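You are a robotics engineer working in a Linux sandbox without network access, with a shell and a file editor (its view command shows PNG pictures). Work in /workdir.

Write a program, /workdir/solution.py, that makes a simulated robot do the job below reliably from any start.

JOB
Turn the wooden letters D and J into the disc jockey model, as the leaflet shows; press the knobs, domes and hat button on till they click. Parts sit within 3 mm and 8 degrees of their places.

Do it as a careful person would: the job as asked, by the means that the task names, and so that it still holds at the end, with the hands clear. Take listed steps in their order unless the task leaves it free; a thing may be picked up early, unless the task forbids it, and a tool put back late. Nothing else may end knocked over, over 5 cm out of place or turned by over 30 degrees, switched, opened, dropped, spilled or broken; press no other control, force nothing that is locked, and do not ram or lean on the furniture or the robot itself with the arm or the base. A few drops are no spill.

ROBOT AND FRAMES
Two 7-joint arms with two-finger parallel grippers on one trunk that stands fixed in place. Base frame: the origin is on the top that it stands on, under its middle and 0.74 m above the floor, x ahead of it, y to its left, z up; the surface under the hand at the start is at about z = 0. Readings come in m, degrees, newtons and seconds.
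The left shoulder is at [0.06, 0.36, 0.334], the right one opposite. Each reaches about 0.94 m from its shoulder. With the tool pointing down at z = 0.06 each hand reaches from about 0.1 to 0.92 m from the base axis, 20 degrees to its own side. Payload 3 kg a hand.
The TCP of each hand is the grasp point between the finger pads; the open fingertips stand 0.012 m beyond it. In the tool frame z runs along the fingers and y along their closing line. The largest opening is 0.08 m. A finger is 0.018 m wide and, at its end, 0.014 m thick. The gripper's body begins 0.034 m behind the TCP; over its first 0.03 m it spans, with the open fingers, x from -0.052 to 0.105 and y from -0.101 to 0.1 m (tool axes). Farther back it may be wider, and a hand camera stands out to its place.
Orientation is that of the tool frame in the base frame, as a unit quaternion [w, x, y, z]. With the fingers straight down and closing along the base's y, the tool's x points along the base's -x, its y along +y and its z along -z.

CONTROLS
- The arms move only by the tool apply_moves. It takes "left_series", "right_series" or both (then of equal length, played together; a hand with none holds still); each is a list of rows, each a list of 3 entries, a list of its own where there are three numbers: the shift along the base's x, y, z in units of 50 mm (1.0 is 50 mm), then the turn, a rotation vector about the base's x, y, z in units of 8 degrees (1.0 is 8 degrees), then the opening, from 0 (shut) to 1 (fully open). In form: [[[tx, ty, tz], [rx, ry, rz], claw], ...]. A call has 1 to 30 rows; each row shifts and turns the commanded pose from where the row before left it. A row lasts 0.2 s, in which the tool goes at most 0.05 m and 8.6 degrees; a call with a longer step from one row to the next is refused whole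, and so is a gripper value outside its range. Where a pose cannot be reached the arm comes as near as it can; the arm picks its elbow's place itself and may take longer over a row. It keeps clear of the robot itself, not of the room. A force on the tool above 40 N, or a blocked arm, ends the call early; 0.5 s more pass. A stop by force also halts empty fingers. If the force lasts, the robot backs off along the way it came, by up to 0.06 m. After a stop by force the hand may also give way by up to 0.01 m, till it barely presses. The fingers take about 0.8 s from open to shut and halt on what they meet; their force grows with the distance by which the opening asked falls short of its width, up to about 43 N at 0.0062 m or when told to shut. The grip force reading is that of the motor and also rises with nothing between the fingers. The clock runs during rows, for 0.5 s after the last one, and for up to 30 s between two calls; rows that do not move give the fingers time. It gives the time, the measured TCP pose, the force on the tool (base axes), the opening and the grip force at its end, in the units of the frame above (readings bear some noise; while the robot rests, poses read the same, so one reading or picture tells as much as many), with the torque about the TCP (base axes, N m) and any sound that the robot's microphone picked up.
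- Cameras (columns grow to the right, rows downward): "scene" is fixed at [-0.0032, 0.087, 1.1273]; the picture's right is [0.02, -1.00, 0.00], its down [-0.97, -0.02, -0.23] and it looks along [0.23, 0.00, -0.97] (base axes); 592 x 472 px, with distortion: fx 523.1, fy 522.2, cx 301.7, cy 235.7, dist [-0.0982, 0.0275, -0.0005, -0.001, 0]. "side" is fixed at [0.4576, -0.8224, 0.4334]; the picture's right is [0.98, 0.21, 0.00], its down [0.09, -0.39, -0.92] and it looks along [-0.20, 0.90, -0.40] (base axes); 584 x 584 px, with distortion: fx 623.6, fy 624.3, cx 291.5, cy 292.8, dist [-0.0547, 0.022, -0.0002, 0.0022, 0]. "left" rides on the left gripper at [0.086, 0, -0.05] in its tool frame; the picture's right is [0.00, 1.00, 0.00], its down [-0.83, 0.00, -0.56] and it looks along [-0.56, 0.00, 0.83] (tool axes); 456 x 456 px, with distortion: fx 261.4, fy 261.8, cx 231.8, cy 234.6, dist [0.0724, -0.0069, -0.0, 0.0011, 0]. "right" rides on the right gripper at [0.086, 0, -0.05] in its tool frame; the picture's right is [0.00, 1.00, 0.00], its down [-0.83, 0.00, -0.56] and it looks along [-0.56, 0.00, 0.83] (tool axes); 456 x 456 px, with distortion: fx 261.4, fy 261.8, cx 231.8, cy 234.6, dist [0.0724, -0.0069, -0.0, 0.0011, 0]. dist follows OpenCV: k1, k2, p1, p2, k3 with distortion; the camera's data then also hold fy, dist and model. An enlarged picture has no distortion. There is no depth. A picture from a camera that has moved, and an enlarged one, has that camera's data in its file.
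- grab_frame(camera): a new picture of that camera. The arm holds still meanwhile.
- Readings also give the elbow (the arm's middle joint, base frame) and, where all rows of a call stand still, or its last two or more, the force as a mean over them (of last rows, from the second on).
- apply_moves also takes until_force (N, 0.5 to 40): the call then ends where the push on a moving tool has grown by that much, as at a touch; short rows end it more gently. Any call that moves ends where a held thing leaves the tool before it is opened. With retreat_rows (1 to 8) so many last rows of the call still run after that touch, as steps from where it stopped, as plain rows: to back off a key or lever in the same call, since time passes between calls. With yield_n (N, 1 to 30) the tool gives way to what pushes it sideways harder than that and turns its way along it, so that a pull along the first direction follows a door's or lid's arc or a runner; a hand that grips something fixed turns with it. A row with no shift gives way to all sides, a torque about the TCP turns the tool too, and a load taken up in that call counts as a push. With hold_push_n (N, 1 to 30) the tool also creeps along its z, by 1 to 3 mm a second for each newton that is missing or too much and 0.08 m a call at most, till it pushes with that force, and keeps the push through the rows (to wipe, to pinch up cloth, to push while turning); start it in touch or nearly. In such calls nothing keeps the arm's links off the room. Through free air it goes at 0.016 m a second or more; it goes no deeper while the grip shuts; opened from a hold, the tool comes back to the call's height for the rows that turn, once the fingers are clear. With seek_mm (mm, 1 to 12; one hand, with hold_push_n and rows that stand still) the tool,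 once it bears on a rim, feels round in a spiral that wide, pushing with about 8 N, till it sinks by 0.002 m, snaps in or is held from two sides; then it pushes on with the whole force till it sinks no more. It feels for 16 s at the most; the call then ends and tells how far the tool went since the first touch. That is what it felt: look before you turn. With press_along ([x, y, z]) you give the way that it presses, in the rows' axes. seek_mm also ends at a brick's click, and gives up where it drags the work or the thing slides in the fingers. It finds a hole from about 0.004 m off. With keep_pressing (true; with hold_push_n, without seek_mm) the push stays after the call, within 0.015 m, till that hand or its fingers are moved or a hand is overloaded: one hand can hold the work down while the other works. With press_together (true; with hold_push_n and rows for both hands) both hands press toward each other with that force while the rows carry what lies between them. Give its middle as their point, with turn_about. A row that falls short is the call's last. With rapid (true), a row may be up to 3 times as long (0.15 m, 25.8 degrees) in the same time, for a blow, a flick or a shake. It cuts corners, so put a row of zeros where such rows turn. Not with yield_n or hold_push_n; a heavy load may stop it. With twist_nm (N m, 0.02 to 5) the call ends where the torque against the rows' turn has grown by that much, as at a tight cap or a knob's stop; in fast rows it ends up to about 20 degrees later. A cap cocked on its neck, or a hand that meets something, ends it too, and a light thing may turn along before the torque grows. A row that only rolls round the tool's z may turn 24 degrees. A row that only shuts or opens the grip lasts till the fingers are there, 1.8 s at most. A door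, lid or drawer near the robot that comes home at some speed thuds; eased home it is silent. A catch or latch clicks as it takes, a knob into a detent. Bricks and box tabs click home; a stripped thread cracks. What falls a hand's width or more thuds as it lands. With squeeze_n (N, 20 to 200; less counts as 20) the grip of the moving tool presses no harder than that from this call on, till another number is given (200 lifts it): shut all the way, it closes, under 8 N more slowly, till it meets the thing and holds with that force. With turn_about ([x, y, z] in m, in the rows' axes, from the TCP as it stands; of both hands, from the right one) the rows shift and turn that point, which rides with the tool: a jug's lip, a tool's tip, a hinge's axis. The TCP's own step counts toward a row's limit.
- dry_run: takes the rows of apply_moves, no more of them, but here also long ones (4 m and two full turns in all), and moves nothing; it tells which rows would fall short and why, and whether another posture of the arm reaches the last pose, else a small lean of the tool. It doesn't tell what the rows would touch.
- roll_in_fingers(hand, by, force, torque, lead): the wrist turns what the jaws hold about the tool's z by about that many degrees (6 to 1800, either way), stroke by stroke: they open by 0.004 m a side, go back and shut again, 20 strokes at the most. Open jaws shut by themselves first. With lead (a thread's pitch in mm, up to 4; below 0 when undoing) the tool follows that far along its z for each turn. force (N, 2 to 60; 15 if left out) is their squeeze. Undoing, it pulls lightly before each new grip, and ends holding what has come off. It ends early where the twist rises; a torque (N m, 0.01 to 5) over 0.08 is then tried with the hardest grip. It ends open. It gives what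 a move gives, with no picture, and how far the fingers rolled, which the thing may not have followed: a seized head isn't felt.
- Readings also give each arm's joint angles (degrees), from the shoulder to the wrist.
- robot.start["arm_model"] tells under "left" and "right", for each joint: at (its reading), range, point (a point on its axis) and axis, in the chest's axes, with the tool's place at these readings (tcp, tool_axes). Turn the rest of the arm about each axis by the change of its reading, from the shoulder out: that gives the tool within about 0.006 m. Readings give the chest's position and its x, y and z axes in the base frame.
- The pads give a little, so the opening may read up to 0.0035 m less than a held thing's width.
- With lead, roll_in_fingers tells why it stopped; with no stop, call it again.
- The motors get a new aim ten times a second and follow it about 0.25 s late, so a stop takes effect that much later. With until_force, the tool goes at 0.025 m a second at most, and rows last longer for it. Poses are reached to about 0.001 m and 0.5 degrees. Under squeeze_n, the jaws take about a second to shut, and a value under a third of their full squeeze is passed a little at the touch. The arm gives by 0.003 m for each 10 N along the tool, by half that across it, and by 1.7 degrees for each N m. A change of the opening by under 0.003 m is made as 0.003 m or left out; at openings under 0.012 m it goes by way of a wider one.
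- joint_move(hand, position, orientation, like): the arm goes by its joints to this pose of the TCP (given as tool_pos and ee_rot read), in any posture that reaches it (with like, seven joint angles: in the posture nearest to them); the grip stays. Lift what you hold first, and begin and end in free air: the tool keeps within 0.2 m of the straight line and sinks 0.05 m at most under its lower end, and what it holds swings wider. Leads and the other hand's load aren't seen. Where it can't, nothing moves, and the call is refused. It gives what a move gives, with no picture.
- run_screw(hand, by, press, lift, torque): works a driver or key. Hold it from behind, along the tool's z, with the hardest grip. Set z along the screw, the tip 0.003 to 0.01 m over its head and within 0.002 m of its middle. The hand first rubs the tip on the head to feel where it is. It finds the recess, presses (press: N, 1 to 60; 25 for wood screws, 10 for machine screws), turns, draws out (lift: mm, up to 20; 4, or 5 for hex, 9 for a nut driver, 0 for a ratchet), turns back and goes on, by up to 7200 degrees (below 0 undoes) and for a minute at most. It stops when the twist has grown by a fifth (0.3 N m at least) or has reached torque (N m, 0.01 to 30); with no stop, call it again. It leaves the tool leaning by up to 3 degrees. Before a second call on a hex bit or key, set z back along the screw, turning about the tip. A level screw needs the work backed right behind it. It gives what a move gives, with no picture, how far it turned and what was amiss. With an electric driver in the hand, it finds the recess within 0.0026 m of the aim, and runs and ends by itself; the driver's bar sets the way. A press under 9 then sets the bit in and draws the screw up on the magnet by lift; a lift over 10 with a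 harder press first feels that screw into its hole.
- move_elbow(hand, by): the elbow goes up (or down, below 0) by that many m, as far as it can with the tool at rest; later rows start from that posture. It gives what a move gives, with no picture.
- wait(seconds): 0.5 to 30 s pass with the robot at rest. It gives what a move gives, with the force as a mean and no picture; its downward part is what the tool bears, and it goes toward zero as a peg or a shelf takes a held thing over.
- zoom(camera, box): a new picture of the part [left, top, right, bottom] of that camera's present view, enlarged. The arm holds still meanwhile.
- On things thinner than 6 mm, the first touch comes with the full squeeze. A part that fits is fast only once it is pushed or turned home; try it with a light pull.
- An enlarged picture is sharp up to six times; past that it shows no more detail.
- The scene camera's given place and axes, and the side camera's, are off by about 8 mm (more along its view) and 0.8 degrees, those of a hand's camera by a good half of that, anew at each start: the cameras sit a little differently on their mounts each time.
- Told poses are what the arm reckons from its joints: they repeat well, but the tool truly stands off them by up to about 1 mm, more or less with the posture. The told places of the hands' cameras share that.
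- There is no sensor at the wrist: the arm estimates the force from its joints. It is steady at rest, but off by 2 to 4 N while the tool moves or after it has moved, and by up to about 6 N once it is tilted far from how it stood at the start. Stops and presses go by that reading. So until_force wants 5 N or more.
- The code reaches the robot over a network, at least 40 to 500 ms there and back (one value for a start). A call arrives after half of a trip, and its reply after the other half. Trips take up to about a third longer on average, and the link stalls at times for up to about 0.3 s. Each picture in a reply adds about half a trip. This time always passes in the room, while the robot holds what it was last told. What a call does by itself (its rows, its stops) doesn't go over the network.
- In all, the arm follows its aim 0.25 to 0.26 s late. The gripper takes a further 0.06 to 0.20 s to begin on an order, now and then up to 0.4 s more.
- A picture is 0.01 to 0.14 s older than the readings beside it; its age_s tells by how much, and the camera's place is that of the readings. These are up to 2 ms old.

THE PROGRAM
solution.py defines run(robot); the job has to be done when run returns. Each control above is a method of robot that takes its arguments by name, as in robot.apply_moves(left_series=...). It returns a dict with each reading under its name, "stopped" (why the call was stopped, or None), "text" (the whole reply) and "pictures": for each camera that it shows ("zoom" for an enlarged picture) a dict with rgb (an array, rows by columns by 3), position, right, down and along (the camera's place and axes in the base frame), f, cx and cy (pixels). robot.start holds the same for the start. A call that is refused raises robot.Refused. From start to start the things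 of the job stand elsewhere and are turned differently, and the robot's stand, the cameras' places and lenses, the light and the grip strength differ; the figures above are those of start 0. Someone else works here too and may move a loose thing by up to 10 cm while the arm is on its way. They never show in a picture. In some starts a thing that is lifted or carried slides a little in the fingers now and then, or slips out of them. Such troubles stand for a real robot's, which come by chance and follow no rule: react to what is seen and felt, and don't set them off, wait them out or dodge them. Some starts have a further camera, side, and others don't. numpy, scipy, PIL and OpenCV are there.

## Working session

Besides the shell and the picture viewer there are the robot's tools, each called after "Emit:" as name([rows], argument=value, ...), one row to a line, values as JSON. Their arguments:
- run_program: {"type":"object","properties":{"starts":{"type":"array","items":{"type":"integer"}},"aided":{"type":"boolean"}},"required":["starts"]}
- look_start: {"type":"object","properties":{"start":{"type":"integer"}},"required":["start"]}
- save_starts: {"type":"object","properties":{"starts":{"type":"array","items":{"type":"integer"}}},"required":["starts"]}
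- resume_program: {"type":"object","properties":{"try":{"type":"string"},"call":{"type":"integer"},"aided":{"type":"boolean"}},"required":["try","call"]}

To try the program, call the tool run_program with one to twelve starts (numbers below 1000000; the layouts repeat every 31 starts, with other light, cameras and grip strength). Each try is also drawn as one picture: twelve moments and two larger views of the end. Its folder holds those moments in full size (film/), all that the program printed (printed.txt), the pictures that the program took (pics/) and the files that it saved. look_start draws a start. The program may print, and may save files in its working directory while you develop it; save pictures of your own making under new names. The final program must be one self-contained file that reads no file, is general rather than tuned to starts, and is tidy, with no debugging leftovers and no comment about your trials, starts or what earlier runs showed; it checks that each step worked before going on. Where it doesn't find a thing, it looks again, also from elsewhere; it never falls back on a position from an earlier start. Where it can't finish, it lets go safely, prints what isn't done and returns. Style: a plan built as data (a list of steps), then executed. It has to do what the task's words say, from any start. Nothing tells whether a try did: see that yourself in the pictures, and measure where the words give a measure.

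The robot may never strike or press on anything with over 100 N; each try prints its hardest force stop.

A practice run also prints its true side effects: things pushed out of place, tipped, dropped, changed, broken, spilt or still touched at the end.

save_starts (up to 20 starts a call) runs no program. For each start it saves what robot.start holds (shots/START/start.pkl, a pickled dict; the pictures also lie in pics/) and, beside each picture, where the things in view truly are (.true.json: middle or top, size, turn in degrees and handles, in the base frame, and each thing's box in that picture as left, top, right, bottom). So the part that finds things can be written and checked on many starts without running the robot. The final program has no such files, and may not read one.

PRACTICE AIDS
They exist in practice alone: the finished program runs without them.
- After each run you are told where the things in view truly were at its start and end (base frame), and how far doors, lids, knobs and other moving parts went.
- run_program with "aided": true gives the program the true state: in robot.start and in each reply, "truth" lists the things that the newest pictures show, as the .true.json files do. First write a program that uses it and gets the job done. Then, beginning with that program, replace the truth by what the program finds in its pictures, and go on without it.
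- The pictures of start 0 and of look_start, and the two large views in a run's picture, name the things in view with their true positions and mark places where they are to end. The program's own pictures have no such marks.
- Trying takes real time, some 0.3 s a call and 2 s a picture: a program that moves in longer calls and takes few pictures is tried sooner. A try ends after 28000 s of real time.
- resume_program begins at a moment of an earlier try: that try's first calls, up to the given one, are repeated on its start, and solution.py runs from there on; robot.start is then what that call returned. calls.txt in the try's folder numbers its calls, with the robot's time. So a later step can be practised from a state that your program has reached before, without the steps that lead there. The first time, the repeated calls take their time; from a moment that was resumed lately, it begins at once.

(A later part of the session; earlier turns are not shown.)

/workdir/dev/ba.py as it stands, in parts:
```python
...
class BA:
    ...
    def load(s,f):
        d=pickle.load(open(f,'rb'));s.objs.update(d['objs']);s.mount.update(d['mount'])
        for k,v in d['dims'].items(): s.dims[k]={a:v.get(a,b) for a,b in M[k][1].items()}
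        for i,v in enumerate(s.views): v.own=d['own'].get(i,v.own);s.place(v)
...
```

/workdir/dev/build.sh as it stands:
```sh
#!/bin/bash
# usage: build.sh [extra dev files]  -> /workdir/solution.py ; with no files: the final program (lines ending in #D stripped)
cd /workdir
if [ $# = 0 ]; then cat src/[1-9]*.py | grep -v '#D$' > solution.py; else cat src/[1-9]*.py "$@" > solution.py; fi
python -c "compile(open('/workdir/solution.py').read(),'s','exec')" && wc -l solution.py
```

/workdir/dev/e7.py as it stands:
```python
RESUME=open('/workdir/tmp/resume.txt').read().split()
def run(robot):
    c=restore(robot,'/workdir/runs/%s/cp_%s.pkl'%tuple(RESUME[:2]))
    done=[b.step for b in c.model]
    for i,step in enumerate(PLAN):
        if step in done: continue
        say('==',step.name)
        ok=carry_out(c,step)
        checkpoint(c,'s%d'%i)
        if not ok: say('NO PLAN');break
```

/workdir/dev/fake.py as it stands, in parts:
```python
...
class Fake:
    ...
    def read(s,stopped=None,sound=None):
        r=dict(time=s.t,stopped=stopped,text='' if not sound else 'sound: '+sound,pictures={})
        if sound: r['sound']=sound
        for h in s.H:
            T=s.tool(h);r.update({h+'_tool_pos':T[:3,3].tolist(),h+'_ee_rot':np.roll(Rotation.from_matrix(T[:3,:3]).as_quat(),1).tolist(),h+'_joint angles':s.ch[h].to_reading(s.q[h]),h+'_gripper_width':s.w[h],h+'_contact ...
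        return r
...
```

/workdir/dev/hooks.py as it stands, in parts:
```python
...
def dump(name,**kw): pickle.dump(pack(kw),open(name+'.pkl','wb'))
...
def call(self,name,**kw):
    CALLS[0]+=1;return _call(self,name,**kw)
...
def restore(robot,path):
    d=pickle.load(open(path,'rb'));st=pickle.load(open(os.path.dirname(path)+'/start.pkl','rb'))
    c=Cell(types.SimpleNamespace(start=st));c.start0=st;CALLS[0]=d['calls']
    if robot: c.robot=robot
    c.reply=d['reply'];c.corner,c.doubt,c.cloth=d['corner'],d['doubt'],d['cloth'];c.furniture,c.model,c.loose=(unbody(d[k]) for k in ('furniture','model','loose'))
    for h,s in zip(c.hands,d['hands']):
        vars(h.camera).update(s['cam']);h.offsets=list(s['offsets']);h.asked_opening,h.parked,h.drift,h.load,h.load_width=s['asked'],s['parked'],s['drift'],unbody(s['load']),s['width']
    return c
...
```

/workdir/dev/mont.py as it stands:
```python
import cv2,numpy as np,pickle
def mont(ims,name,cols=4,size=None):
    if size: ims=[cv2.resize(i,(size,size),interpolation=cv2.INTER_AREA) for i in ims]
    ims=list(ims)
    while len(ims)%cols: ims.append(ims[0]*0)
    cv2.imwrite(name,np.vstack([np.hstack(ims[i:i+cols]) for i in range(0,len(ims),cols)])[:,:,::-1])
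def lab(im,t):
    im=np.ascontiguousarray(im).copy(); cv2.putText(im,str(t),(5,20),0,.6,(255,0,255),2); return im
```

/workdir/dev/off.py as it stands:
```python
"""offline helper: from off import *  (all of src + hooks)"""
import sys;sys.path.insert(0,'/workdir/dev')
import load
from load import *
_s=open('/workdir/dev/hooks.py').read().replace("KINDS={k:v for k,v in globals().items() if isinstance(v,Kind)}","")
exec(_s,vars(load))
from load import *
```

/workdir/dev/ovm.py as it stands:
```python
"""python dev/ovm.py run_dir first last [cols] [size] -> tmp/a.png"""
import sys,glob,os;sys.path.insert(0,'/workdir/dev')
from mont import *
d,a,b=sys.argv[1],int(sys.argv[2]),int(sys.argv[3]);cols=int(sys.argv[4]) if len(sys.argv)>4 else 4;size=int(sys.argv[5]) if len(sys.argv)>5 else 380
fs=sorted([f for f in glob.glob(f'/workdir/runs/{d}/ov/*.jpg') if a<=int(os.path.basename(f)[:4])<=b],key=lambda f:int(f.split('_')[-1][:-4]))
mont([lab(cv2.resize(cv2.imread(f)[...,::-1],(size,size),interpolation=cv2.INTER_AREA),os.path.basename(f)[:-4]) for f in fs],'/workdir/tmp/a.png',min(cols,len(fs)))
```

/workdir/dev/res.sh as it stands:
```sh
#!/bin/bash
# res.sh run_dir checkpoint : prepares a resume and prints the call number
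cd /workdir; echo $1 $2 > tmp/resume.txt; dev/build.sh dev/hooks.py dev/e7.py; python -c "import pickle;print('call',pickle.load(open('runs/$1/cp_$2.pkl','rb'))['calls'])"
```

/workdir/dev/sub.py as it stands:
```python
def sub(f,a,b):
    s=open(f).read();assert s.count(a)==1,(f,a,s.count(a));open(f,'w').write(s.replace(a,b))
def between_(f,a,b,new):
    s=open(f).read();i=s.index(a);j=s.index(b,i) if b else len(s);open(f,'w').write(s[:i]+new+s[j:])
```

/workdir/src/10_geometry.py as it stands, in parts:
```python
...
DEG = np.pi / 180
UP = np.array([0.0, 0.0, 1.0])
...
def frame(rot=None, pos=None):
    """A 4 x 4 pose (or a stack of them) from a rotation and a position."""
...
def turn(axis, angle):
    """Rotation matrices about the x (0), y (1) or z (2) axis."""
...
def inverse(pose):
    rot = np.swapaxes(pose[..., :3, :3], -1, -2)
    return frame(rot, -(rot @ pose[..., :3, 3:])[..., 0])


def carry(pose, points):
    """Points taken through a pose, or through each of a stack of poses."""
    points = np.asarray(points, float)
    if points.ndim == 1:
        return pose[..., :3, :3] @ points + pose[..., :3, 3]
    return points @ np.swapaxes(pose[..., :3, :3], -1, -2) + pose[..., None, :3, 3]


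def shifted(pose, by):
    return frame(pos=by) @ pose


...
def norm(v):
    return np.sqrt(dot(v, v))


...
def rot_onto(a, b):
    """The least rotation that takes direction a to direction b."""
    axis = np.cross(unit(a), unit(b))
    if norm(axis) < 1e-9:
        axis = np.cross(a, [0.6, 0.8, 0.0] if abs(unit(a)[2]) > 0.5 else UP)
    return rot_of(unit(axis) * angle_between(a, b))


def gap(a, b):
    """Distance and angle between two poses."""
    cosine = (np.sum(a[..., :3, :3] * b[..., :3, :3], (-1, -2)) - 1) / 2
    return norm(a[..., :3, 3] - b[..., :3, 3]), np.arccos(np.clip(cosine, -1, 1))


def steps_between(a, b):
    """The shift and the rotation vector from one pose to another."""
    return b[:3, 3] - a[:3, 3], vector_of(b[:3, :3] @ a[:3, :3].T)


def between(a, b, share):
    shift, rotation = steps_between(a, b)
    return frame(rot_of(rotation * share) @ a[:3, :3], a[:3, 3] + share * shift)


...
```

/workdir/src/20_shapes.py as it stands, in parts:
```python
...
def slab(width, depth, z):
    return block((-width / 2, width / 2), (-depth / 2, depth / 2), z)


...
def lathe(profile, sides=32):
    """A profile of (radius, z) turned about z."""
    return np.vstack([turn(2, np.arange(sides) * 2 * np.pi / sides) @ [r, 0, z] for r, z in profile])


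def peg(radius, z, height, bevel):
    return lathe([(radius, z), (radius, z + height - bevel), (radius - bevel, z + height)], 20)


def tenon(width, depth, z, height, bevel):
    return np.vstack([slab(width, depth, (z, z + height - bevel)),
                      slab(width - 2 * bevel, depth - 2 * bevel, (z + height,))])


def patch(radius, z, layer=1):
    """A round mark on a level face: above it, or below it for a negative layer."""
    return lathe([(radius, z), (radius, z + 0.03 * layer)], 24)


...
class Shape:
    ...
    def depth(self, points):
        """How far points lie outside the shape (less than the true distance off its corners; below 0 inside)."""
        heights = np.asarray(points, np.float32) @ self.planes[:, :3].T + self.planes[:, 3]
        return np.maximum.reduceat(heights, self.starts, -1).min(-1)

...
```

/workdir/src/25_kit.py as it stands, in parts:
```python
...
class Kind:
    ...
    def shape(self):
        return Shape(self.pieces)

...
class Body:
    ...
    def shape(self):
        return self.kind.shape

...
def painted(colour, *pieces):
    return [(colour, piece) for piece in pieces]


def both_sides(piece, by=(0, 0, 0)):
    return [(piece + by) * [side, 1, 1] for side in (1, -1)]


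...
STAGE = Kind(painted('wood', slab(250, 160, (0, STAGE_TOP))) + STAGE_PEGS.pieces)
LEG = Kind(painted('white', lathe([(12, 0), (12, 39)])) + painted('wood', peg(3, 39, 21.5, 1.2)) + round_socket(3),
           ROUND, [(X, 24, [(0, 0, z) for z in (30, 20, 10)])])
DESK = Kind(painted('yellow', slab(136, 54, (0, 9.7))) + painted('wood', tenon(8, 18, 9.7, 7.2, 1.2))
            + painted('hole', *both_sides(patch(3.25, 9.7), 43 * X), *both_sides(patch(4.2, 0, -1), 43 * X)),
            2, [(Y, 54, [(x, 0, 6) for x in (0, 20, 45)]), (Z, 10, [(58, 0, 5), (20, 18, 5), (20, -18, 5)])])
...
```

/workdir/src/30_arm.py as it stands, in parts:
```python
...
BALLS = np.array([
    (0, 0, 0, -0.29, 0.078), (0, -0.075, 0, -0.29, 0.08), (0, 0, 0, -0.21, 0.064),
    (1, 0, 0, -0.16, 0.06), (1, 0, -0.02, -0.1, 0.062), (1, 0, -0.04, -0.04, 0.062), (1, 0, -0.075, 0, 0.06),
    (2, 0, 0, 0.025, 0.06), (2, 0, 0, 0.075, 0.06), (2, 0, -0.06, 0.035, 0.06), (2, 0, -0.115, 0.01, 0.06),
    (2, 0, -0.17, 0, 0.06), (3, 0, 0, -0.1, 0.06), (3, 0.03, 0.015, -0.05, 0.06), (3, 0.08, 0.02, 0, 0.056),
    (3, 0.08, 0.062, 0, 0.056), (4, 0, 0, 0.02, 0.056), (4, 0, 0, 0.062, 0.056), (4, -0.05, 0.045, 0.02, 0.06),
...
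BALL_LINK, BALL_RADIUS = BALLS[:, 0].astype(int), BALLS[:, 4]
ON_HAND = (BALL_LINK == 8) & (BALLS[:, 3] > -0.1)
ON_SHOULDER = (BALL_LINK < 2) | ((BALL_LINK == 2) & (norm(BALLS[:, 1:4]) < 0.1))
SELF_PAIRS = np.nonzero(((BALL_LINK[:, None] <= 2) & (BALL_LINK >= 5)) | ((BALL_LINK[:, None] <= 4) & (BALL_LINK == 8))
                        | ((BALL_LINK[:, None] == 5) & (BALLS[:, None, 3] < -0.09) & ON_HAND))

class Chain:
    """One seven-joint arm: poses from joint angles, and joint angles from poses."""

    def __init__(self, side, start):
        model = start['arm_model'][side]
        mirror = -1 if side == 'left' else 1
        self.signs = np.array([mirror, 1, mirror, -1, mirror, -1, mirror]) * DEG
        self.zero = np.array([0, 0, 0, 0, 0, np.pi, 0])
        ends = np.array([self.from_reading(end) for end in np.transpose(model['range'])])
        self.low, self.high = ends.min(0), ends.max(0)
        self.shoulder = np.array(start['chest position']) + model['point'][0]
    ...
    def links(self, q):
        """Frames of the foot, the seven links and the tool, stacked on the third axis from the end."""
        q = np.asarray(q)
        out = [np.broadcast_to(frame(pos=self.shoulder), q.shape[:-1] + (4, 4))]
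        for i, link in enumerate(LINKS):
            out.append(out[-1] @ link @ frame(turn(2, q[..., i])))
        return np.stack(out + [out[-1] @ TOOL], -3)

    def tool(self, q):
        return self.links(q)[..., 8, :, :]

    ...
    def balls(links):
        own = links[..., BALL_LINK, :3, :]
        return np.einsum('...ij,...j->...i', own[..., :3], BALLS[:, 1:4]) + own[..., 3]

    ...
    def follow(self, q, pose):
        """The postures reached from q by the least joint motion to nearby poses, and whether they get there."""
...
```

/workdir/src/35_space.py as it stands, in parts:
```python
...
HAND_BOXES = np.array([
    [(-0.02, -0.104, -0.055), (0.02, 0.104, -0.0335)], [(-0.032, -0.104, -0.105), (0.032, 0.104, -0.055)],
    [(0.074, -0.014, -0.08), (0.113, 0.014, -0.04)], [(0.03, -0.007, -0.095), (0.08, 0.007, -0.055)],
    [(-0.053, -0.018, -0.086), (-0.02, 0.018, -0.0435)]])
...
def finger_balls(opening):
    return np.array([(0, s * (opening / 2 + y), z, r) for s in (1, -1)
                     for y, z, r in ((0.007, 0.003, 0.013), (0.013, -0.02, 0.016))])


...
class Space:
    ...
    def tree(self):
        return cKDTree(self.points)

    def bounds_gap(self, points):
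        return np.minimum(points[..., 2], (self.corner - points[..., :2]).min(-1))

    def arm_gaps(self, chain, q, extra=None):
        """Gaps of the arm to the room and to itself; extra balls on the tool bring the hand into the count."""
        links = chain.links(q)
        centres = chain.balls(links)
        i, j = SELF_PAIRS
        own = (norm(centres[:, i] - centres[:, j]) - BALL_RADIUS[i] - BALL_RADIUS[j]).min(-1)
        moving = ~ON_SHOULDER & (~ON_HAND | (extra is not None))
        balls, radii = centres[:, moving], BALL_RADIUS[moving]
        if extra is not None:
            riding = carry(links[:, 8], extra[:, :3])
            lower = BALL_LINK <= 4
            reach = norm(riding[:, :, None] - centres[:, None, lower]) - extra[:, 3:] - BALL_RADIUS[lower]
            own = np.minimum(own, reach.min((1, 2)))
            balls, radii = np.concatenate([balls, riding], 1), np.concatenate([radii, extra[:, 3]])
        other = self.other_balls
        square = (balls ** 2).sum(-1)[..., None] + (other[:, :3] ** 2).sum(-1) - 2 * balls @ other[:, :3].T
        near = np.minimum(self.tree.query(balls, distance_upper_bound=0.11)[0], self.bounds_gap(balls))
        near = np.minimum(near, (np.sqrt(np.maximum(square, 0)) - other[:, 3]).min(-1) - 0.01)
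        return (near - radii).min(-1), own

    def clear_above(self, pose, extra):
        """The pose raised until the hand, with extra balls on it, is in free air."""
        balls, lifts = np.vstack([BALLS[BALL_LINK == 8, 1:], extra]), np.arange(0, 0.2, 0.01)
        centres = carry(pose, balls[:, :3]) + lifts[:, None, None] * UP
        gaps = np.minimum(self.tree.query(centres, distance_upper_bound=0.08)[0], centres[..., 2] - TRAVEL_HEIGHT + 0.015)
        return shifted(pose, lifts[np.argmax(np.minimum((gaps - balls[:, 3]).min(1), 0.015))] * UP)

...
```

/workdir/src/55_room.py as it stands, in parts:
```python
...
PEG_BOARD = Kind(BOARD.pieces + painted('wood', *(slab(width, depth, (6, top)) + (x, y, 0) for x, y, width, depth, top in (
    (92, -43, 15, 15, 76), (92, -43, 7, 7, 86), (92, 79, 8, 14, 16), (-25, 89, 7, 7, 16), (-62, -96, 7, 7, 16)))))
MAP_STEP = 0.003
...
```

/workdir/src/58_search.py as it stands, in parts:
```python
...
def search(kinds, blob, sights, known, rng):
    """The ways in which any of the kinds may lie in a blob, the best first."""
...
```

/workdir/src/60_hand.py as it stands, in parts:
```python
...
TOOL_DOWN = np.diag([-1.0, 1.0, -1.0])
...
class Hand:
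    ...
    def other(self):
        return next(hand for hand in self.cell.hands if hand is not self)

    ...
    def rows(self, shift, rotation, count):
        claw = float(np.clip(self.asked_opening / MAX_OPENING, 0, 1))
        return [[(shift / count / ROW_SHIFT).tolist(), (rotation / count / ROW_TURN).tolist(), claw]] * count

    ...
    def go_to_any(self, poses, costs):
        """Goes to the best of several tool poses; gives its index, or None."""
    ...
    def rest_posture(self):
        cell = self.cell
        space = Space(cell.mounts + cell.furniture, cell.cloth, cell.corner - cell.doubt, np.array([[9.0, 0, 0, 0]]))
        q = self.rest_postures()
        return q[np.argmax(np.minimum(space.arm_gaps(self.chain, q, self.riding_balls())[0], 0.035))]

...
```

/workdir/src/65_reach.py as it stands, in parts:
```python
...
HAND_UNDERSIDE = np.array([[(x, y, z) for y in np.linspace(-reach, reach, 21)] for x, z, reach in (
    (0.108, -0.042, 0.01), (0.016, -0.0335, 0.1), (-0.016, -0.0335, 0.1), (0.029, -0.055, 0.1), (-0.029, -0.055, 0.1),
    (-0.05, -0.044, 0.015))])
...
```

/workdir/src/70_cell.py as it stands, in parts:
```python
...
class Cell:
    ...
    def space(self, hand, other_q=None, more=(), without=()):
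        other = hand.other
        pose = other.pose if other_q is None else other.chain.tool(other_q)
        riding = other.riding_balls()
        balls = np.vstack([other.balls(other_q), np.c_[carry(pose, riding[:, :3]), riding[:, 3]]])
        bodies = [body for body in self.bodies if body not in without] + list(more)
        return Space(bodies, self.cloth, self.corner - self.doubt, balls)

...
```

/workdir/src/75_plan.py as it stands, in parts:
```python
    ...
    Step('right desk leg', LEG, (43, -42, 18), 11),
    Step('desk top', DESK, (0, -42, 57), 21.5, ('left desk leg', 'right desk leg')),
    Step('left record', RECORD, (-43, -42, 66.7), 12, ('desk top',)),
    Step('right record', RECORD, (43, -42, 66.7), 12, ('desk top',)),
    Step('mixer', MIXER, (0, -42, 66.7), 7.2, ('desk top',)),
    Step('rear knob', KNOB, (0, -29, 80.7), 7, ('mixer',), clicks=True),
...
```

```bash
cd /workdir && python dev/ovm.py 023_start10 0 999 2 600; cat runs/013_start10/printed.txt | cut -c1-200 | head -40
```

```text
[ 154|  96|95] at [ 0.03 -0.1  -0.9 ] mm [ 0.   0.  -0.1] deg
[ 156|  97|96] shut 0.0 20.3
[ 156|  98|97] glide 0.16 [-0.11 -0.05  0.53] mm [ 0.  -0.1 -0.1] deg drift [-0.73 -0.23  0.27] mm [-0.1  0.  -0. ] deg
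[ 156|  98|98] fit 0.8731608371555959 [-0.72 -0.09 -0.31] mm [-0.1 -0.1 -0. ] deg
[ 158|  99|99] glide 0.1 [-0.44 -0.06  0.15] mm [-0.3 -0.2  0.2] deg drift [ 0.18 -0.22  0.15] mm [-0.1  0.1  0. ] deg
[ 158| 100|100] fit 0.8219440133779773 [-0.66 -0.23 -0.19] mm [ 0.  0. -0.] deg
[ 160| 100|101] glide 0.06 [ 0.71  0.3  -0.72] mm [ 0.   0.1 -0. ] deg drift [ 0.56 -0.17  0.03] mm [ 0.   0.  -0.1] deg
[ 160| 101|102] fit 0.7951998381712516 [-0.67 -0.4  -0.03] mm [ 0.1  0.  -0. ] deg
[ 161| 102|103] glide 0.03 [ 0.19 -0.01  0.91] mm [ 0.1  0.  -0.1] deg drift [ 0.3  -0.34 -0.  ] mm [-0.1  0.   0. ] deg
[ 161| 102|104] fit 0.7904812320208632 [-0.69 -0.48  0.14] mm [ 0. -0. -0.] deg
[ 161| 102|104] stage top [0.341 0.024 0.017]
[ 162| 103|105] still [0. 0. 0.] mm [-0.1 -0.1 -0. ] deg
[ 163| 104|106] still [0. 0. 0.] mm [0. 0. 0.] deg
[ 164| 104|107] still [0. 0. 0.] mm [0. 0. 0.] deg
[ 165| 105|108] tiny 0.3 [0. 0. 0.] mm [0. 0. 0.] deg
[ 166| 105|109] tiny 0.3 [0. 0. 0.] mm [0. 0. 0.] deg
[ 167| 106|110] tiny 0.3 [ 0.9  0.4 -0.2] mm [0. 0. 0.] deg
[ 168| 106|111] tiny -0.5 [-0.9 -0.1 -0.1] mm [0. 0. 0.] deg
[ 168| 107|112] tiny 1 [0.9 0.2 0.1] mm [0. 0. 0.] deg
[ 171| 108|113] wait [0. 0. 0.] mm [0. 0. 0.] deg
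time: 171.1
left_tool_pos: [0.3429, 0.0251, 0.0479]
left_ee_rot: [0.0, 0.501, 0.866, 0.0]
left_contact_force: [-1.7, -0.2, 1.4]
left_mean force: [-1.75, -0.17, 1.26]
left_torque: [0.1, -0.09, 0.11]
left_gripper_width: 0.0
left_grip_force: 19.7
left_joint angles: [28.0, 19.7, 17.5, 146.9, -22.3, 15.4, 6.0]
left_elbow: [0.208, 0.2531, 0.6052]
right_tool_pos: [0.146, -0.6795, 0.534]
right_ee_rot: [0.039, 0.607, 0.793, -0.03]
right_contact_force: [-1.2, -1.4, -0.6]
right_mean force: [-1.21, -1.49, -0.61]
right_torque: [0.07, 0.13, 0.1]
right_gripper_width: 0.0799
right_grip_force: 0.0
right_joint angles: [-72.3, -42.8, -1.6, 128.8, -1.2, 88.4, 1.3]
right_elbow: [0.011, -0.2139, 0.622]
chest position: [-0.0, 0.0, 0.3342]
```

View /workdir/tmp/a.png

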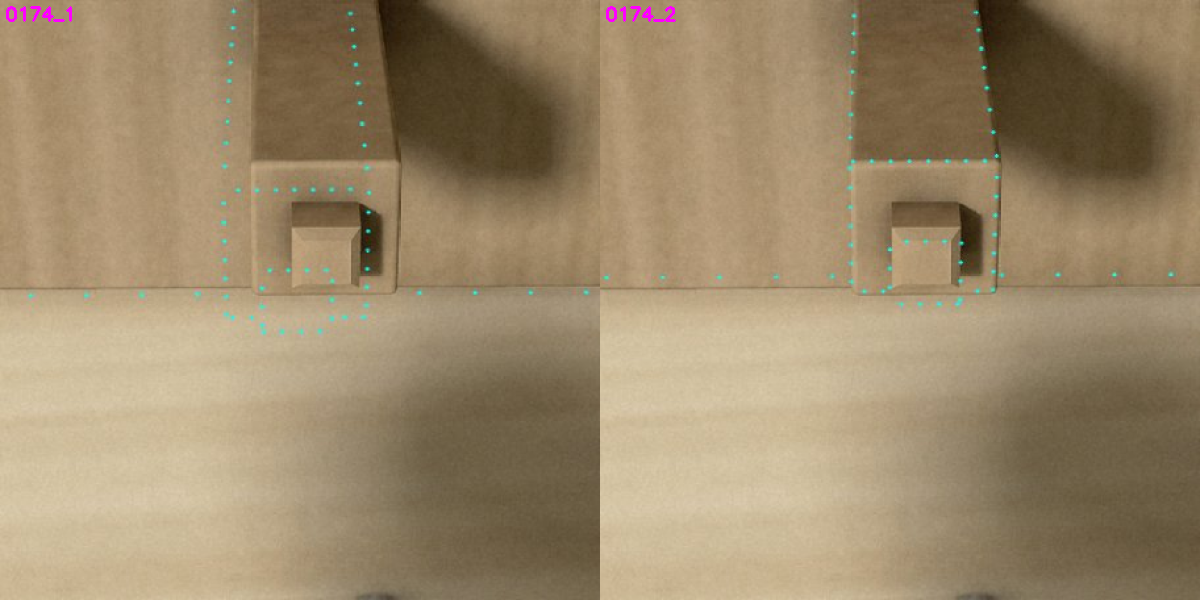

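```bash
cd /workdir && cat > /tmp/ed.py <<'EOF'
from sub import *
sub('src/35_space.py',"(0.113, 0.014, -0.04)]","(0.113, 0.014, -0.046)]")
sub('src/35_space.py',"[(-0.02, -0.104, -0.055), (0.02, 0.104, -0.0335)]","[(-0.02, -0.102, -0.055), (0.02, 0.102, -0.0335)]")
sub('src/65_reach.py',"(0.108, -0.042, 0.01)","(0.108, -0.047, 0.01)")
sub('src/55_room.py',"(92, -43, 15, 15, 76), (92, -43, 7, 7, 86)","(92, -42, 16, 16, 72), (92, -42, 8, 8, 80)")
EOF
PYTHONPATH=dev python /tmp/ed.py
dev/res.sh 021_start10 s2
```

```text
2492 solution.py
call 171
```

Emit:
resume_program(try="021_start10", call=171)

```text
start 10: the program crashed; ended at 419 s after 52 calls; force stops 0; side effects: none; picture: runs/024_start10/film.png
truly, at the start (base frame, m): model stage middle [0.341, 0.004, 0.015], turned 180.0 degrees; toy speaker middle [0.49, 0.378, 0.039], turned -156.0 degrees; desk leg middle [0.338, 0.495, 0.031], turned -90.0 degrees; toy record middle [0.235, 0.349, 0.011], turned 138.0 degrees; toy speaker middle [0.44, 0.225, 0.041], turned -90.0 degrees; desk leg middle [0.361, 0.372, 0.037], turned -27.0 degrees; toy record middle [0.431, 0.289, 0.011], turned 25.0 degrees; desk top middle [0.305, 0.352, 0.015], turned -90.0 degrees; mixer block middle [0.225, 0.487, 0.011], turned -170.0 degrees; trouser block middle [0.256, 0.134, 0.028], turned -8.0 degrees; shirt block middle [0.248, -0.24, 0.03], turned -94.0 degrees; reaching arm middle [0.27, -0.351, 0.012], turned 114.0 degrees; raised arm middle [0.3, -0.094, 0.018], turned 155.0 degrees; j-shaped head middle [0.138, -0.113, 0.031], turned 58.0 degrees; d-shaped hat middle [0.339, -0.263, 0.031], turned 174.0 degrees; toy headphones middle [0.419, -0.188, 0.017], turned -32.0 degrees
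truly, at the end (base frame, m): model stage middle [0.341, 0.005, 0.015], turned 180.0 degrees; toy speaker middle [0.49, 0.378, 0.039], turned -156.0 degrees; desk leg middle [0.384, 0.047, 0.049], turned -164.0 degrees; toy record middle [0.235, 0.349, 0.011], turned 138.0 degrees; toy speaker middle [0.44, 0.225, 0.041], turned -90.0 degrees; desk leg middle [0.298, 0.047, 0.049], turned -67.0 degrees; toy record middle [0.384, 0.047, 0.073], turned 45.0 degrees; desk top middle [0.341, 0.047, 0.067], turned 0.0 degrees; mixer block middle [0.225, 0.487, 0.011], turned -170.0 degrees; trouser block middle [0.256, 0.134, 0.028], turned -8.0 degrees; shirt block middle [0.248, -0.24, 0.03], turned -94.0 degrees; reaching arm middle [0.27, -0.351, 0.012], turned 114.0 degrees; raised arm middle [0.3, -0.094, 0.018], turned 155.0 degrees; j-shaped head middle [0.138, -0.113, 0.031], turned 58.0 degrees; d-shaped hat middle [0.339, -0.263, 0.031], turned 174.0 degrees; toy headphones middle [0.419, -0.188, 0.017], turned -32.0 degrees

[ 335|  71|190]    watch [ 0.47 -0.48  1.7 ] mm [ 0.3 -0.   0.6] deg share 0.82 last 0.85 of 254 sd [0.22 0.25 0.25]
[ 336|  73|192]    load [-0.21  0.13 -0.24] mm [-0.4  0.5  0.1] deg firm 0.92 slid 0.90 of 146 alt [-0.51  0.15 -0.06] mm [-0.4  0.4  0.1] deg
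[ 336|  73|192]    watch [ 0.41 -0.54  1.79] mm [ 0.2 -0.   0.6] deg share 0.83 last 0.93 of 159 sd [0.18 0.2  0.2 ]
[ 338|  75|193]    before push [  0.76  -0.08 -12.73] mm [ 0.   0.1 -0.1] deg [-0.1 -0.1  2. ]
[ 341|  79|194]    pushed stopped in row 10 (left hand): the force on the to [-0.94  0.62 -0.33] mm [ 0.2  0.2 -0.1] deg [-1.2 -0.5  3.7] [ 0.21  0.1  -0.01] []
[ 344|  85|197]    watch [ 0.95 -0.61  1.24] mm [0.6 0.4 0.2] deg share 0.97 last 0.97 of 167 sd [0.34 0.41 0.36]
[ 345|  86|198] == right record
[ 345| 108|198] take RECORD(235,349,9.8)y85 right cost 1.56 w 42 lean 30/30
[ 382| 131|206]    dry right hand would fall short: row 2, 3, 4, 5, 6 (row 2: the arm would meet the robot's body; short by 0.029 m and 0.0 degrees; another posture of the arm reaches the last pose) 0.0 [ 0.75  0.77  0.56 -1.87 -0.45  2.97 -0.23]
[ 384| 132|208]    dry right hand would fall short: row 2, 3, 4, 5, 6 (row 2: the arm would meet the robot's body; short by 0.029 m and 0.0 degrees; another posture of the arm reaches the last pose) 0.0 [ 0.63  0.84  0.67 -1.84 -0.73  2.93 -0.03]
[ 385| 134|210]    dry right hand would fall short: row 2, 3, 4, 5, 6 (row 2: the arm would meet the robot's body; short by 0.027 m and 0.0 degrees; another posture of the arm reaches the last pose) 0.0 [ 0.45  0.99  0.89 -1.79 -1.13  2.77  0.2 ]
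[ 418| 164|223]    dry right hand would fall short: row 2, 3, 4, 5, 6 (row 2: the arm would meet the robot's body; short by 0.027 m and 0.0 degrees; another posture of the arm reaches the last pose) 0.0 [-2.51 -0.84 -2.48 -1.84 -0.76  2.93 -0.  ]
Traceback (most recent call last):
  File "solution.py", line 2490, in run
    ok=carry_out(c,step)
  File "solution.py", line 2421, in carry_out
    take(cell, move)
    ~~~~^^^^^^^^^^^^
  File "solution.py", line 2306, in take
    hand.enter(lane)
    ~~~~~~~~~~^^^^^^
  File "solution.py", line 1612, in enter
    raise Setback(f'the {self.side} arm finds no way to the part')
<run_path>.Setback: the right arm finds no way to the part
```

```bash
cd /workdir && cut -c1-220 runs/024_start10/printed.txt | head -22; cat > /tmp/a.py <<'EOF'
import sys;sys.path.insert(0,'dev')
from off import *
c=restore(None,'runs/024_start10/cp_s3.pkl')
h=c.hands[1];o=c.hands[0]
for q in ([ 0.75,0.77,0.56,-1.87,-0.45,2.97,-0.23],[ 0.45,0.99,0.89,-1.79,-1.13,2.77,0.2 ]):
    q=np.array([q]);T=h.chain.tool(q[0]);print(T.round(3))
    ob=o.balls(o.rest_posture())
    for dz in (0,.02,.04,.06,.08):
        q,f=h.chain.follow(q,shifted(T,-dz*UP));B=np.c_[h.chain.balls(h.chain.links(q[0])),BALL_RADIUS]
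        D=norm(B[:,None,:3]-ob[:,:3])-B[:,None,3]-ob[:,3];i,j=np.unravel_index(D.argmin(),D.shape)
        tr=[(m.shape.depth(carry(inverse(m.pose),B[:,:3]))-B[:,3]) for m in c.mounts]
        print(dz,D.min().round(3),BALLS[i],BALLS[j],[(t[6:].min().round(3),BALLS[6+t[6:].argmin()][0]) for t in tr])
EOF
python /tmp/a.py
```

```text
[ 276|   0|171] == left record
[ 276|  31|171] take RECORD(431,290,10.4)y-0 left cost 1.15 w 42 lean 15/15
[ 316|  53|177]    watch [-0.04 -0.82 -0.67] mm [1.5 0.7 0.5] deg share 0.95 last 0.95 of 185 sd [0.3  0.36 0.38]
[ 320|  56|179]    watch [-0.13 -0.86 -0.35] mm [1.2 0.4 0.8] deg share 0.94 last 0.93 of 167 sd [0.22 0.27 0.26]
[ 323|  58|181]    watch [-0.08 -0.97 -0.25] mm [0.9 0.2 0.8] deg share 0.92 last 0.92 of 151 sd [0.18 0.23 0.2 ]
[ 325|  60|182]    miss [-0.16  0.39 -0.6 ] mm [-0.2  0.2  0.3] deg
[ 325|  60|182]    width 40.6 force 26 [-0.4  1.5  2.4]
[ 329|  64|185]    load [-0.26  0.03 -0.23] mm [-0.1  0.3  0. ] deg firm 0.92 slid 0.89 of 147 alt [-0.64  0.01 -0.  ] mm [-0.2  0.2 -0.1] deg
[ 333|  69|188]    load [-0.34  0.17 -0.16] mm [-0.5  0.4  0.1] deg firm 0.89 slid 0.89 of 147 alt [-0.72  0.25  0.06] mm [-0.6  0.2  0.3] deg
[ 333|  69|188]    watch [ 0.43 -0.49  1.6 ] mm [0.1 0.1 0.5] deg share 0.77 last 0.77 of 322 sd [0.32 0.36 0.36]
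[ 335|  71|190]    load [-0.28  0.18 -0.19] mm [-0.5  0.4  0.1] deg firm 0.91 slid 0.91 of 146 alt [-0.4   0.2  -0.13] mm [-0.5  0.3  0.1] deg
[ 335|  71|190]    watch [ 0.47 -0.48  1.7 ] mm [ 0.3 -0.   0.6] deg share 0.82 last 0.85 of 254 sd [0.22 0.25 0.25]
[ 336|  73|192]    load [-0.21  0.13 -0.24] mm [-0.4  0.5  0.1] deg firm 0.92 slid 0.90 of 146 alt [-0.51  0.15 -0.06] mm [-0.4  0.4  0.1] deg
[ 336|  73|192]    watch [ 0.41 -0.54  1.79] mm [ 0.2 -0.   0.6] deg share 0.83 last 0.93 of 159 sd [0.18 0.2  0.2 ]
[ 338|  75|193]    before push [  0.76  -0.08 -12.73] mm [ 0.   0.1 -0.1] deg [-0.1 -0.1  2. ]
[ 341|  79|194]    pushed stopped in row 10 (left hand): the force on the to [-0.94  0.62 -0.33] mm [ 0.2  0.2 -0.1] deg [-1.2 -0.5  3.7] [ 0.21  0.1  -0.01] []
[ 344|  85|197]    watch [ 0.95 -0.61  1.24] mm [0.6 0.4 0.2] deg share 0.97 last 0.97 of 167 sd [0.34 0.41 0.36]
[ 345|  86|198] == right record
[ 345| 108|198] take RECORD(235,349,9.8)y85 right cost 1.56 w 42 lean 30/30
[ 382| 131|206]    dry right hand would fall short: row 2, 3, 4, 5, 6 (row 2: the arm would meet the robot's body; short by 0.029 m and 0.0 degrees; another posture of the arm reaches the last pose) 0.0 [ 0.75  0.77  0.5
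[ 384| 132|208]    dry right hand would fall short: row 2, 3, 4, 5, 6 (row 2: the arm would meet the robot's body; short by 0.029 m and 0.0 degrees; another posture of the arm reaches the last pose) 0.0 [ 0.63  0.84  0.6
[ 385| 134|210]    dry right hand would fall short: row 2, 3, 4, 5, 6 (row 2: the arm would meet the robot's body; short by 0.027 m and 0.0 degrees; another posture of the arm reaches the last pose) 0.0 [ 0.45  0.99  0.8
[[ 0.154 -0.984 -0.085  0.232]
 [-0.856 -0.176  0.486  0.332]
 [-0.493 -0.002 -0.87   0.119]
 [ 0.     0.     0.     1.   ]]
0 0.024 [ 8.     0.     0.075 -0.08   0.035] [ 1.     0.    -0.02  -0.1    0.062] [(np.float64(0.1), np.float64(5.0)), (np.float64(0.034), np.float64(8.0)), (np.float64(0.144), np.float64(1.0))]
0.02 0.028 [ 8.     0.     0.084 -0.052  0.026] [ 0.     0.     0.    -0.21   0.064] [(np.float64(0.08), np.float64(5.0)), (np.float64(0.031), np.float64(8.0)), (np.float64(0.144), np.float64(1.0))]
0.04 0.026 [ 8.     0.     0.084 -0.052  0.026] [ 0.     0.     0.    -0.21   0.064] [(np.float64(0.072), np.float64(5.0)), (np.float64(0.029), np.float64(8.0)), (np.float64(0.144), np.float64(1.0))]
0.06 0.026 [ 8.     0.     0.084 -0.052  0.026] [ 0.     0.     0.    -0.29   0.078] [(np.float64(0.072), np.float64(5.0)), (np.float64(0.026), np.float64(8.0)), (np.float64(0.144), np.float64(1.0))]
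0.08 0.019 [ 8.     0.     0.084 -0.052  0.026] [ 0.     0.     0.    -0.29   0.078] [(np.float64(0.072), np.float64(5.0)), (np.float64(0.024), np.float64(8.0)), (np.float64(0.144), np.float64(1.0))]
[[ 0.14  -0.987 -0.074  0.238]
 [-0.857 -0.158  0.49   0.33 ]
 [-0.496 -0.005 -0.868  0.119]
 [ 0.     0.     0.     1.   ]]
0 0.029 [ 8.     0.     0.075 -0.08   0.035] [ 1.     0.    -0.02  -0.1    0.062] [(np.float64(0.087), np.float64(5.0)), (np.float64(0.038), np.float64(8.0)), (np.float64(0.144), np.float64(1.0))]
0.02 0.032 [ 8.     0.     0.084 -0.052  0.026] [ 0.     0.     0.    -0.21   0.064] [(np.float64(0.082), np.float64(5.0)), (np.float64(0.035), np.float64(8.0)), (np.float64(0.144), np.float64(1.0))]
0.04 0.03 [ 8.     0.     0.084 -0.052  0.026] [ 0.     0.     0.    -0.21   0.064] [(np.float64(0.083), np.float64(5.0)), (np.float64(0.033), np.float64(8.0)), (np.float64(0.144), np.float64(1.0))]
0.06 0.03 [ 8.     0.     0.084 -0.052  0.026] [ 0.     0.     0.    -0.29   0.078] [(np.float64(0.085), np.float64(5.0)), (np.float64(0.031), np.float64(8.0)), (np.float64(0.144), np.float64(1.0))]
0.08 0.023 [ 8.     0.     0.084 -0.052  0.026] [ 0.     0.     0.    -0.29   0.078] [(np.float64(0.087), np.float64(5.0)), (np.float64(0.028), np.float64(8.0)), (np.float64(0.144), np.float64(1.0))]
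```

```bash
cd /workdir && cat > dev/e9.py <<'EOF'
def run(robot):
    c=restore(robot,'/workdir/runs/024_start10/cp_s3.pkl');c.call('wait',seconds=.5)
    h=c.hands[1];rng=np.random.default_rng(0);out=[]
    h.go_to_any(frame(TOOL_DOWN,[.42,0,.25])[None],[0])
    for i in range(420):
        k=i%3;ctr=np.array([(.06,.36,0),(.06,-.36,0),(0,0,0)][k]);phi=rng.uniform(*[(-75,20),(-60,75),(-60,60)][k])*DEG
        d=turn(2,phi)@X;z=rng.uniform(.02,.16);lean=rng.uniform(0,50)*DEG;az=rng.uniform(0,360)*DEG
        if k==1: az=phi+rng.uniform(-40,40)*DEG;lean=rng.uniform(15,55)*DEG
        R=rot_onto(UP,turn(2,az)@turn(1,lean)@UP)@turn(2,rng.uniform(-150,150)*DEG)@TOOL_DOWN
        A=frame(R,ctr+.33*d+z*UP);B=frame(R,ctr+.07*d+z*UP)
        way=[A,B];rows=[h.rows(*steps_between(a,b),1)[0] for a,b in zip([h.pose]+way,way)]
        t=c.call('dry_run',right_series=rows)['text'];out.append((k,A,B,t))
    pickle.dump((out,h.q,h.other.q),open('dry.pkl','wb'))
    for o in out[:9]: print(o[0],o[3])
EOF
dev/build.sh dev/hooks.py dev/e9.py
```

```text
2496 solution.py
```

Emit:
resume_program(try="024_start10", call=206)

```text
start 10: the program ran to its end; ended at 473 s after 422 calls; force stops 0; side effects: none; picture: runs/025_start10/film.png
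truly, at the start (base frame, m): model stage middle [0.341, 0.004, 0.015], turned 180.0 degrees; toy speaker middle [0.49, 0.378, 0.039], turned -156.0 degrees; desk leg middle [0.338, 0.495, 0.031], turned -90.0 degrees; toy record middle [0.235, 0.349, 0.011], turned 138.0 degrees; toy speaker middle [0.44, 0.225, 0.041], turned -90.0 degrees; desk leg middle [0.361, 0.372, 0.037], turned -27.0 degrees; toy record middle [0.431, 0.289, 0.011], turned 25.0 degrees; desk top middle [0.305, 0.352, 0.015], turned -90.0 degrees; mixer block middle [0.225, 0.487, 0.011], turned -170.0 degrees; trouser block middle [0.256, 0.134, 0.028], turned -8.0 degrees; shirt block middle [0.248, -0.24, 0.03], turned -94.0 degrees; reaching arm middle [0.27, -0.351, 0.012], turned 114.0 degrees; raised arm middle [0.3, -0.094, 0.018], turned 155.0 degrees; j-shaped head middle [0.138, -0.113, 0.031], turned 58.0 degrees; d-shaped hat middle [0.339, -0.263, 0.031], turned 174.0 degrees; toy headphones middle [0.419, -0.188, 0.017], turned -32.0 degrees
truly, at the end (base frame, m): model stage middle [0.341, 0.005, 0.015], turned 180.0 degrees; toy speaker middle [0.49, 0.378, 0.039], turned -156.0 degrees; desk leg middle [0.384, 0.047, 0.049], turned -164.0 degrees; toy record middle [0.235, 0.349, 0.011], turned 138.0 degrees; toy speaker middle [0.44, 0.225, 0.041], turned -90.0 degrees; desk leg middle [0.298, 0.047, 0.049], turned -67.0 degrees; toy record middle [0.384, 0.047, 0.073], turned 45.0 degrees; desk top middle [0.341, 0.047, 0.067], turned 0.0 degrees; mixer block middle [0.225, 0.487, 0.011], turned -170.0 degrees; trouser block middle [0.256, 0.134, 0.028], turned -8.0 degrees; shirt block middle [0.248, -0.24, 0.03], turned -94.0 degrees; reaching arm middle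 [0.27, -0.351, 0.012], turned 114.0 degrees; raised arm middle [0.3, -0.094, 0.018], turned 155.0 degrees; j-shaped head middle [0.138, -0.113, 0.031], turned 58.0 degrees; d-shaped hat middle [0.339, -0.263, 0.031], turned 174.0 degrees; toy headphones middle [0.419, -0.188, 0.017], turned -32.0 degrees
0 right hand would fall short: row 2 (row 2: the arm would meet the robot's body; short by 0.13 m and 0.0 degrees; no clear posture reaches the last pose from here)
1 right hand would fall short: row 1, 2 (row 1: the arm would meet the robot's body; short by 0.121 m and 69.0 degrees; no clear posture reaches the last pose from here)
2 right hand would fall short: row 2 (row 2: the arm would meet the robot's body; short by 0.024 m and 0.0 degrees; no clear posture reaches the last pose from here)
0 right hand would fall short: row 1, 2 (row 1: the arm would meet the robot's body; short by 0.048 m and 18.0 degrees; no clear posture reaches the last pose from here)
1 right hand would fall short: row 2 (row 2: the arm would meet the robot's body; short by 0.065 m and 0.0 degrees; no clear posture reaches the last pose from here)
2 every row is in reach
0 right hand would fall short: row 2 (row 2: the arm would meet the robot's body; short by 0.066 m and 0.0 degrees; no clear posture reaches the last pose from here)
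1 right hand would fall short: row 2 (row 2: joint 4 at its end (1 is at the shoulder); short by 0.073 m and 0.0 degrees; no clear posture reaches the last pose from here)
2 right hand would fall short: row 2 (row 2: the arm would meet the robot's body; short by 0.053 m and 0.0 degrees; no clear posture reaches the last pose from here; it does with the tool turned by [11.0, 10.0, 0.0] degrees about the base axes)
```

```bash
cd /workdir && cat > /tmp/a.py <<'EOF'
import sys,re;sys.path.insert(0,'dev')
from off import *
c=restore(None,'runs/024_start10/cp_s3.pkl')
out,q0,oq=pickle.load(open('runs/025_start10/dry.pkl','rb'))
h=c.hands[1];o=c.hands[0];ob=o.balls(oq)
res={0:[],1:[],2:[]}
for k,A,B,t in out:
    m=re.search(r"row 2 \(row 2: the arm would meet the robot's body; short by ([\d.]+) m and 0.0",t)
    if not m or 'row 1' in t: continue
    s=float(m.group(1));P=between(B,A,s/gap(A,B)[0])
    q=q0[None];T=h.chain.tool(q0)
    for a,b in ((T,A),(A,P)):
        for f in np.linspace(0,1,12)[1:]: q,fine=h.chain.follow(q,between(a,b,f))
    if not fine[0]: continue
    Bl=np.c_[h.chain.balls(h.chain.links(q[0])),BALL_RADIUS];fb=finger_balls(.05);mv=np.vstack([Bl[BALL_LINK>=4],np.c_[carry(P,fb[:,:3]),fb[:,3]]]);desc_=np.vstack([BALLS[BALL_LINK>=4],np.c_[np.full(4,9),fb]])
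    if k==2: D=c.mounts[0].shape.depth(mv[:,:3])-mv[:,3];i=D.argmin();g=D[i];j=None
    else:
        O=ob if k==0 else Bl[BALL_LINK<=2]
        D=norm(mv[:,None,:3]-O[:,:3])-mv[:,None,3]-O[:,3];i,j=np.unravel_index(D.argmin(),D.shape);g=D.min()
    res[k].append((round(g*1000),(desc_[i]*[1,1000,1000,1000,1000]).round().astype(int).tolist(),j and int(j),round(mv[i,2]*1000)))
for k in res:
    print(k,len(res[k]),np.percentile([r[0] for r in res[k]],[0,10,50,90,100]))
    for r in sorted(res[k])[::-1][:14]: print('   ',r)
EOF
python /tmp/a.py
```

```text
0 38 [-4. 15. 30. 36. 82.]
    (82, [6, 88, 40, 0, 50], 6, 317)
    (39, [8, 0, 75, -80, 35], 4, 181)
    (36, [9, 0, 32, 3, 13], np.int64(0), 63)
    (36, [8, 93, 0, -60, 22], 2, 119)
    (36, [8, 0, 84, -52, 26], 2, 158)
    (36, [8, 0, 84, -52, 26], 2, 132)
    (36, [8, 0, 84, -52, 26], 2, 116)
    (35, [8, 93, 0, -60, 22], 2, 108)
    (34, [8, 0, 84, -52, 26], 2, 124)
    (33, [8, 93, 0, -60, 22], 2, 134)
    (33, [8, 0, 75, -80, 35], 4, 172)
    (32, [8, 0, 84, -52, 26], np.int64(0), 98)
    (32, [8, 0, 84, -52, 26], np.int64(0), 94)
    (32, [8, 0, 75, -80, 35], np.int64(0), 81)
1 38 [-15.   15.7  27.   39.6  43. ]
    (43, [9, 0, 32, 3, 13], 2, 115)
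    (42, [9, 0, -32, 3, 13], 2, 125)
    (42, [9, 0, -32, 3, 13], 2, 121)
    (41, [8, 93, 0, -60, 22], 8, 219)
    (39, [9, 0, 32, 3, 13], 2, 123)
    (38, [9, 0, 32, 3, 13], np.int64(0), 56)
    (37, [9, 0, 32, 3, 13], np.int64(0), 95)
    (37, [9, 0, -32, 3, 13], 3, 160)
    (36, [8, 0, -84, -52, 26], 3, 194)
    (35, [8, 93, 0, -60, 22], 4, 218)
    (34, [9, 0, -32, 3, 13], np.int64(0), 58)
    (33, [8, 0, -84, -52, 26], 3, 179)
    (32, [8, 0, 75, -80, 35], 8, 246)
    (31, [9, 0, -32, 3, 13], np.int64(0), 71)
2 50 [-50.  -29.3 -11.    2.  115. ]
    (115, [8, 0, 84, -52, 26], None, 97)
    (33, [8, 0, 75, -80, 35], None, 155)
    (14, [5, 0, 80, 0, 53], None, 318)
    (5, [9, 0, -32, 3, 13], None, 41)
    (2, [9, 0, -32, 3, 13], None, 53)
    (2, [8, 0, 84, -52, 26], None, 108)
    (1, [8, 0, 0, -52, 26], None, 83)
    (0, [8, 0, 84, -52, 26], None, 102)
    (0, [5, 0, 80, 0, 53], None, 361)
    (-1, [5, 0, 80, 0, 53], None, 307)
    (-2, [8, 0, 28, -52, 26], None, 82)
    (-3, [8, 93, 0, -60, 22], None, 170)
    (-3, [8, 93, 0, -60, 22], None, 127)
    (-4, [8, 0, 75, -80, 35], None, 49)
```

```bash
cd /workdir && cat > /tmp/ed.py <<'EOF'
from sub import *
sub('src/25_kit.py',"lathe([(12, 0), (12, 39)])) + painted('wood', peg(3, 39, 21.5, 1.2))","lathe([(12, 0), (12, 40)])) + painted('wood', peg(3, 40, 21, 1.2))")
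sub('src/25_kit.py',"""slab(136, 54, (0, 9.7))) + painted('wood', tenon(8, 18, 9.7, 7.2, 1.2))
            + painted('hole', *both_sides(patch(3.25, 9.7), 43 * X)""","""slab(136, 54, (0, 10))) + painted('wood', tenon(8, 18, 10, 7, 1.2))
            + painted('hole', *both_sides(patch(3.25, 10), 43 * X)""")
s=open('src/75_plan.py').read()
s=s.replace("(0, -42, 57), 21.5","(0, -42, 58), 21").replace("66.7), 12,","68), 11,").replace("66.7), 7.2","68), 7").replace("80.7","82")
open('src/75_plan.py','w').write(s)
between_('src/35_space.py',"    def arm_gaps(self, chain, q, extra=None):","    def clear_above(",'''    def arm_gaps(self, chain, q, extra=None):
        """Gaps of the arm to the room and to the robot; extra balls on the tool bring the hand into the first."""
        links = chain.links(q)
        centres, riders = chain.balls(links), finger_balls(0.04) if extra is None else extra
        balls = np.concatenate([centres, carry(links[:, 8], riders[:, :3])], 1)
        radii = np.r_[BALL_RADIUS, riders[:, 3]]
        i, j = np.nonzero(np.c_[SELF_PAIRS, np.repeat(BALL_LINK[:, None] <= 4, len(riders), 1)])
        own = (norm(balls[:, i] - balls[:, j]) - (BALL_RADIUS + BERTH)[i] - radii[j]).min(-1)
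        moving = np.r_[~ON_SHOULDER, np.ones(len(riders), bool)]
        other = self.other_balls
        square = ((balls[:, moving] ** 2).sum(-1)[..., None] + (other[:, :3] ** 2).sum(-1)
                  - 2 * balls[:, moving] @ other[:, :3].T)
        own = np.minimum(own, (np.sqrt(np.maximum(square, 0)) - other[:, 3] - radii[moving, None]).min((1, 2)))
        if extra is None:
            moving &= np.r_[~ON_HAND, np.zeros(len(riders), bool)]
        near = np.minimum(self.tree.query(balls[:, moving], distance_upper_bound=0.11)[0], self.bounds_gap(balls[:, moving]))
        return (near - radii[moving]).min(-1), own

''')
between_('src/30_arm.py',"SELF_PAIRS = ","\n\nclass Chain",'''BERTH = np.where(BALL_LINK <= 2, 0.02, 0)  # the controller keeps further off the foot and the shoulder
SELF_PAIRS = (((BALL_LINK[:, None] <= 2) & (BALL_LINK >= 5)) | ((BALL_LINK[:, None] <= 4) & (BALL_LINK == 8))
              | ((BALL_LINK[:, None] == 5) & (BALLS[:, None, 3] < -0.09) & ON_HAND))
''')
sub('src/70_cell.py',"""        balls = np.vstack([other.balls(other_q), np.c_[carry(pose, riding[:, :3]), riding[:, 3]]])
""","""        balls = np.vstack([other.balls(other_q), np.c_[carry(pose, riding[:, :3]), riding[:, 3]]])
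        balls[:, 3] += 0.02
""")
EOF
PYTHONPATH=dev python /tmp/ed.py; cat tmp/p1.py
```

```text
import sys;sys.path.insert(0,'dev')
from offl import *
def lean(p): return np.arccos(np.clip(-p[2,2],-1,1))/DEG
def stock(s):
    d=undump(sorted(glob.glob(f'runs/*_start{s}/stock.pkl'))[-1]);c=offcell(s,d);c.loose,c.model,c.furniture,c.cloth=d['loose'],d['model'],d['furniture'],d['cloth'];c.doubt=.012
    return c
def show(m): return 'none' if not m.lanes else '%s %.2f w%.0f lean %.0f/%.0f'%(m.hand.side[0],m.cost,m.lanes[0].width/MM,*(lean(l.pose) for l in m.lanes))
if __name__=='__main__':
  for a in sys.argv[1:]:
    s=int(a);c=stock(s);T0=time.time();out=[]
    for st in PLAN:
        goal=st.body(c.model[0]);P=[b for b in c.loose if b.kind is st.kind];goals=goal.pose@st.kind.symmetries
        if P:
            t0=time.time();M=[plan_move(c,p,goals) for p in P];m=min(M,key=lambda m:m.cost);part=m.part or P[0];txt=show(m)
            if not m.lanes:
                m=plan_detour(c,part,goals,LEAST_GAP);txt+=' detour '+show(m)
                if m.lanes: txt+=' '+desc(m.lanes[1].part)+' then '+show(plan_move(c,part,goals,lying=m.lanes[1].part.pose))
            if m.cost>2.2 or 'none' in txt or len(sys.argv)==2: out.append('  %-14s tilt %3.0f %s  %.1fs'%(st.name,np.arccos(part.pose[2,2])/DEG,txt,time.time()-t0))
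            c.loose.remove(part)
        c.model.append(goal)
    print('layout',s,'%.0fs'%(time.time()-T0));print('\n'.join(out),flush=True)
```

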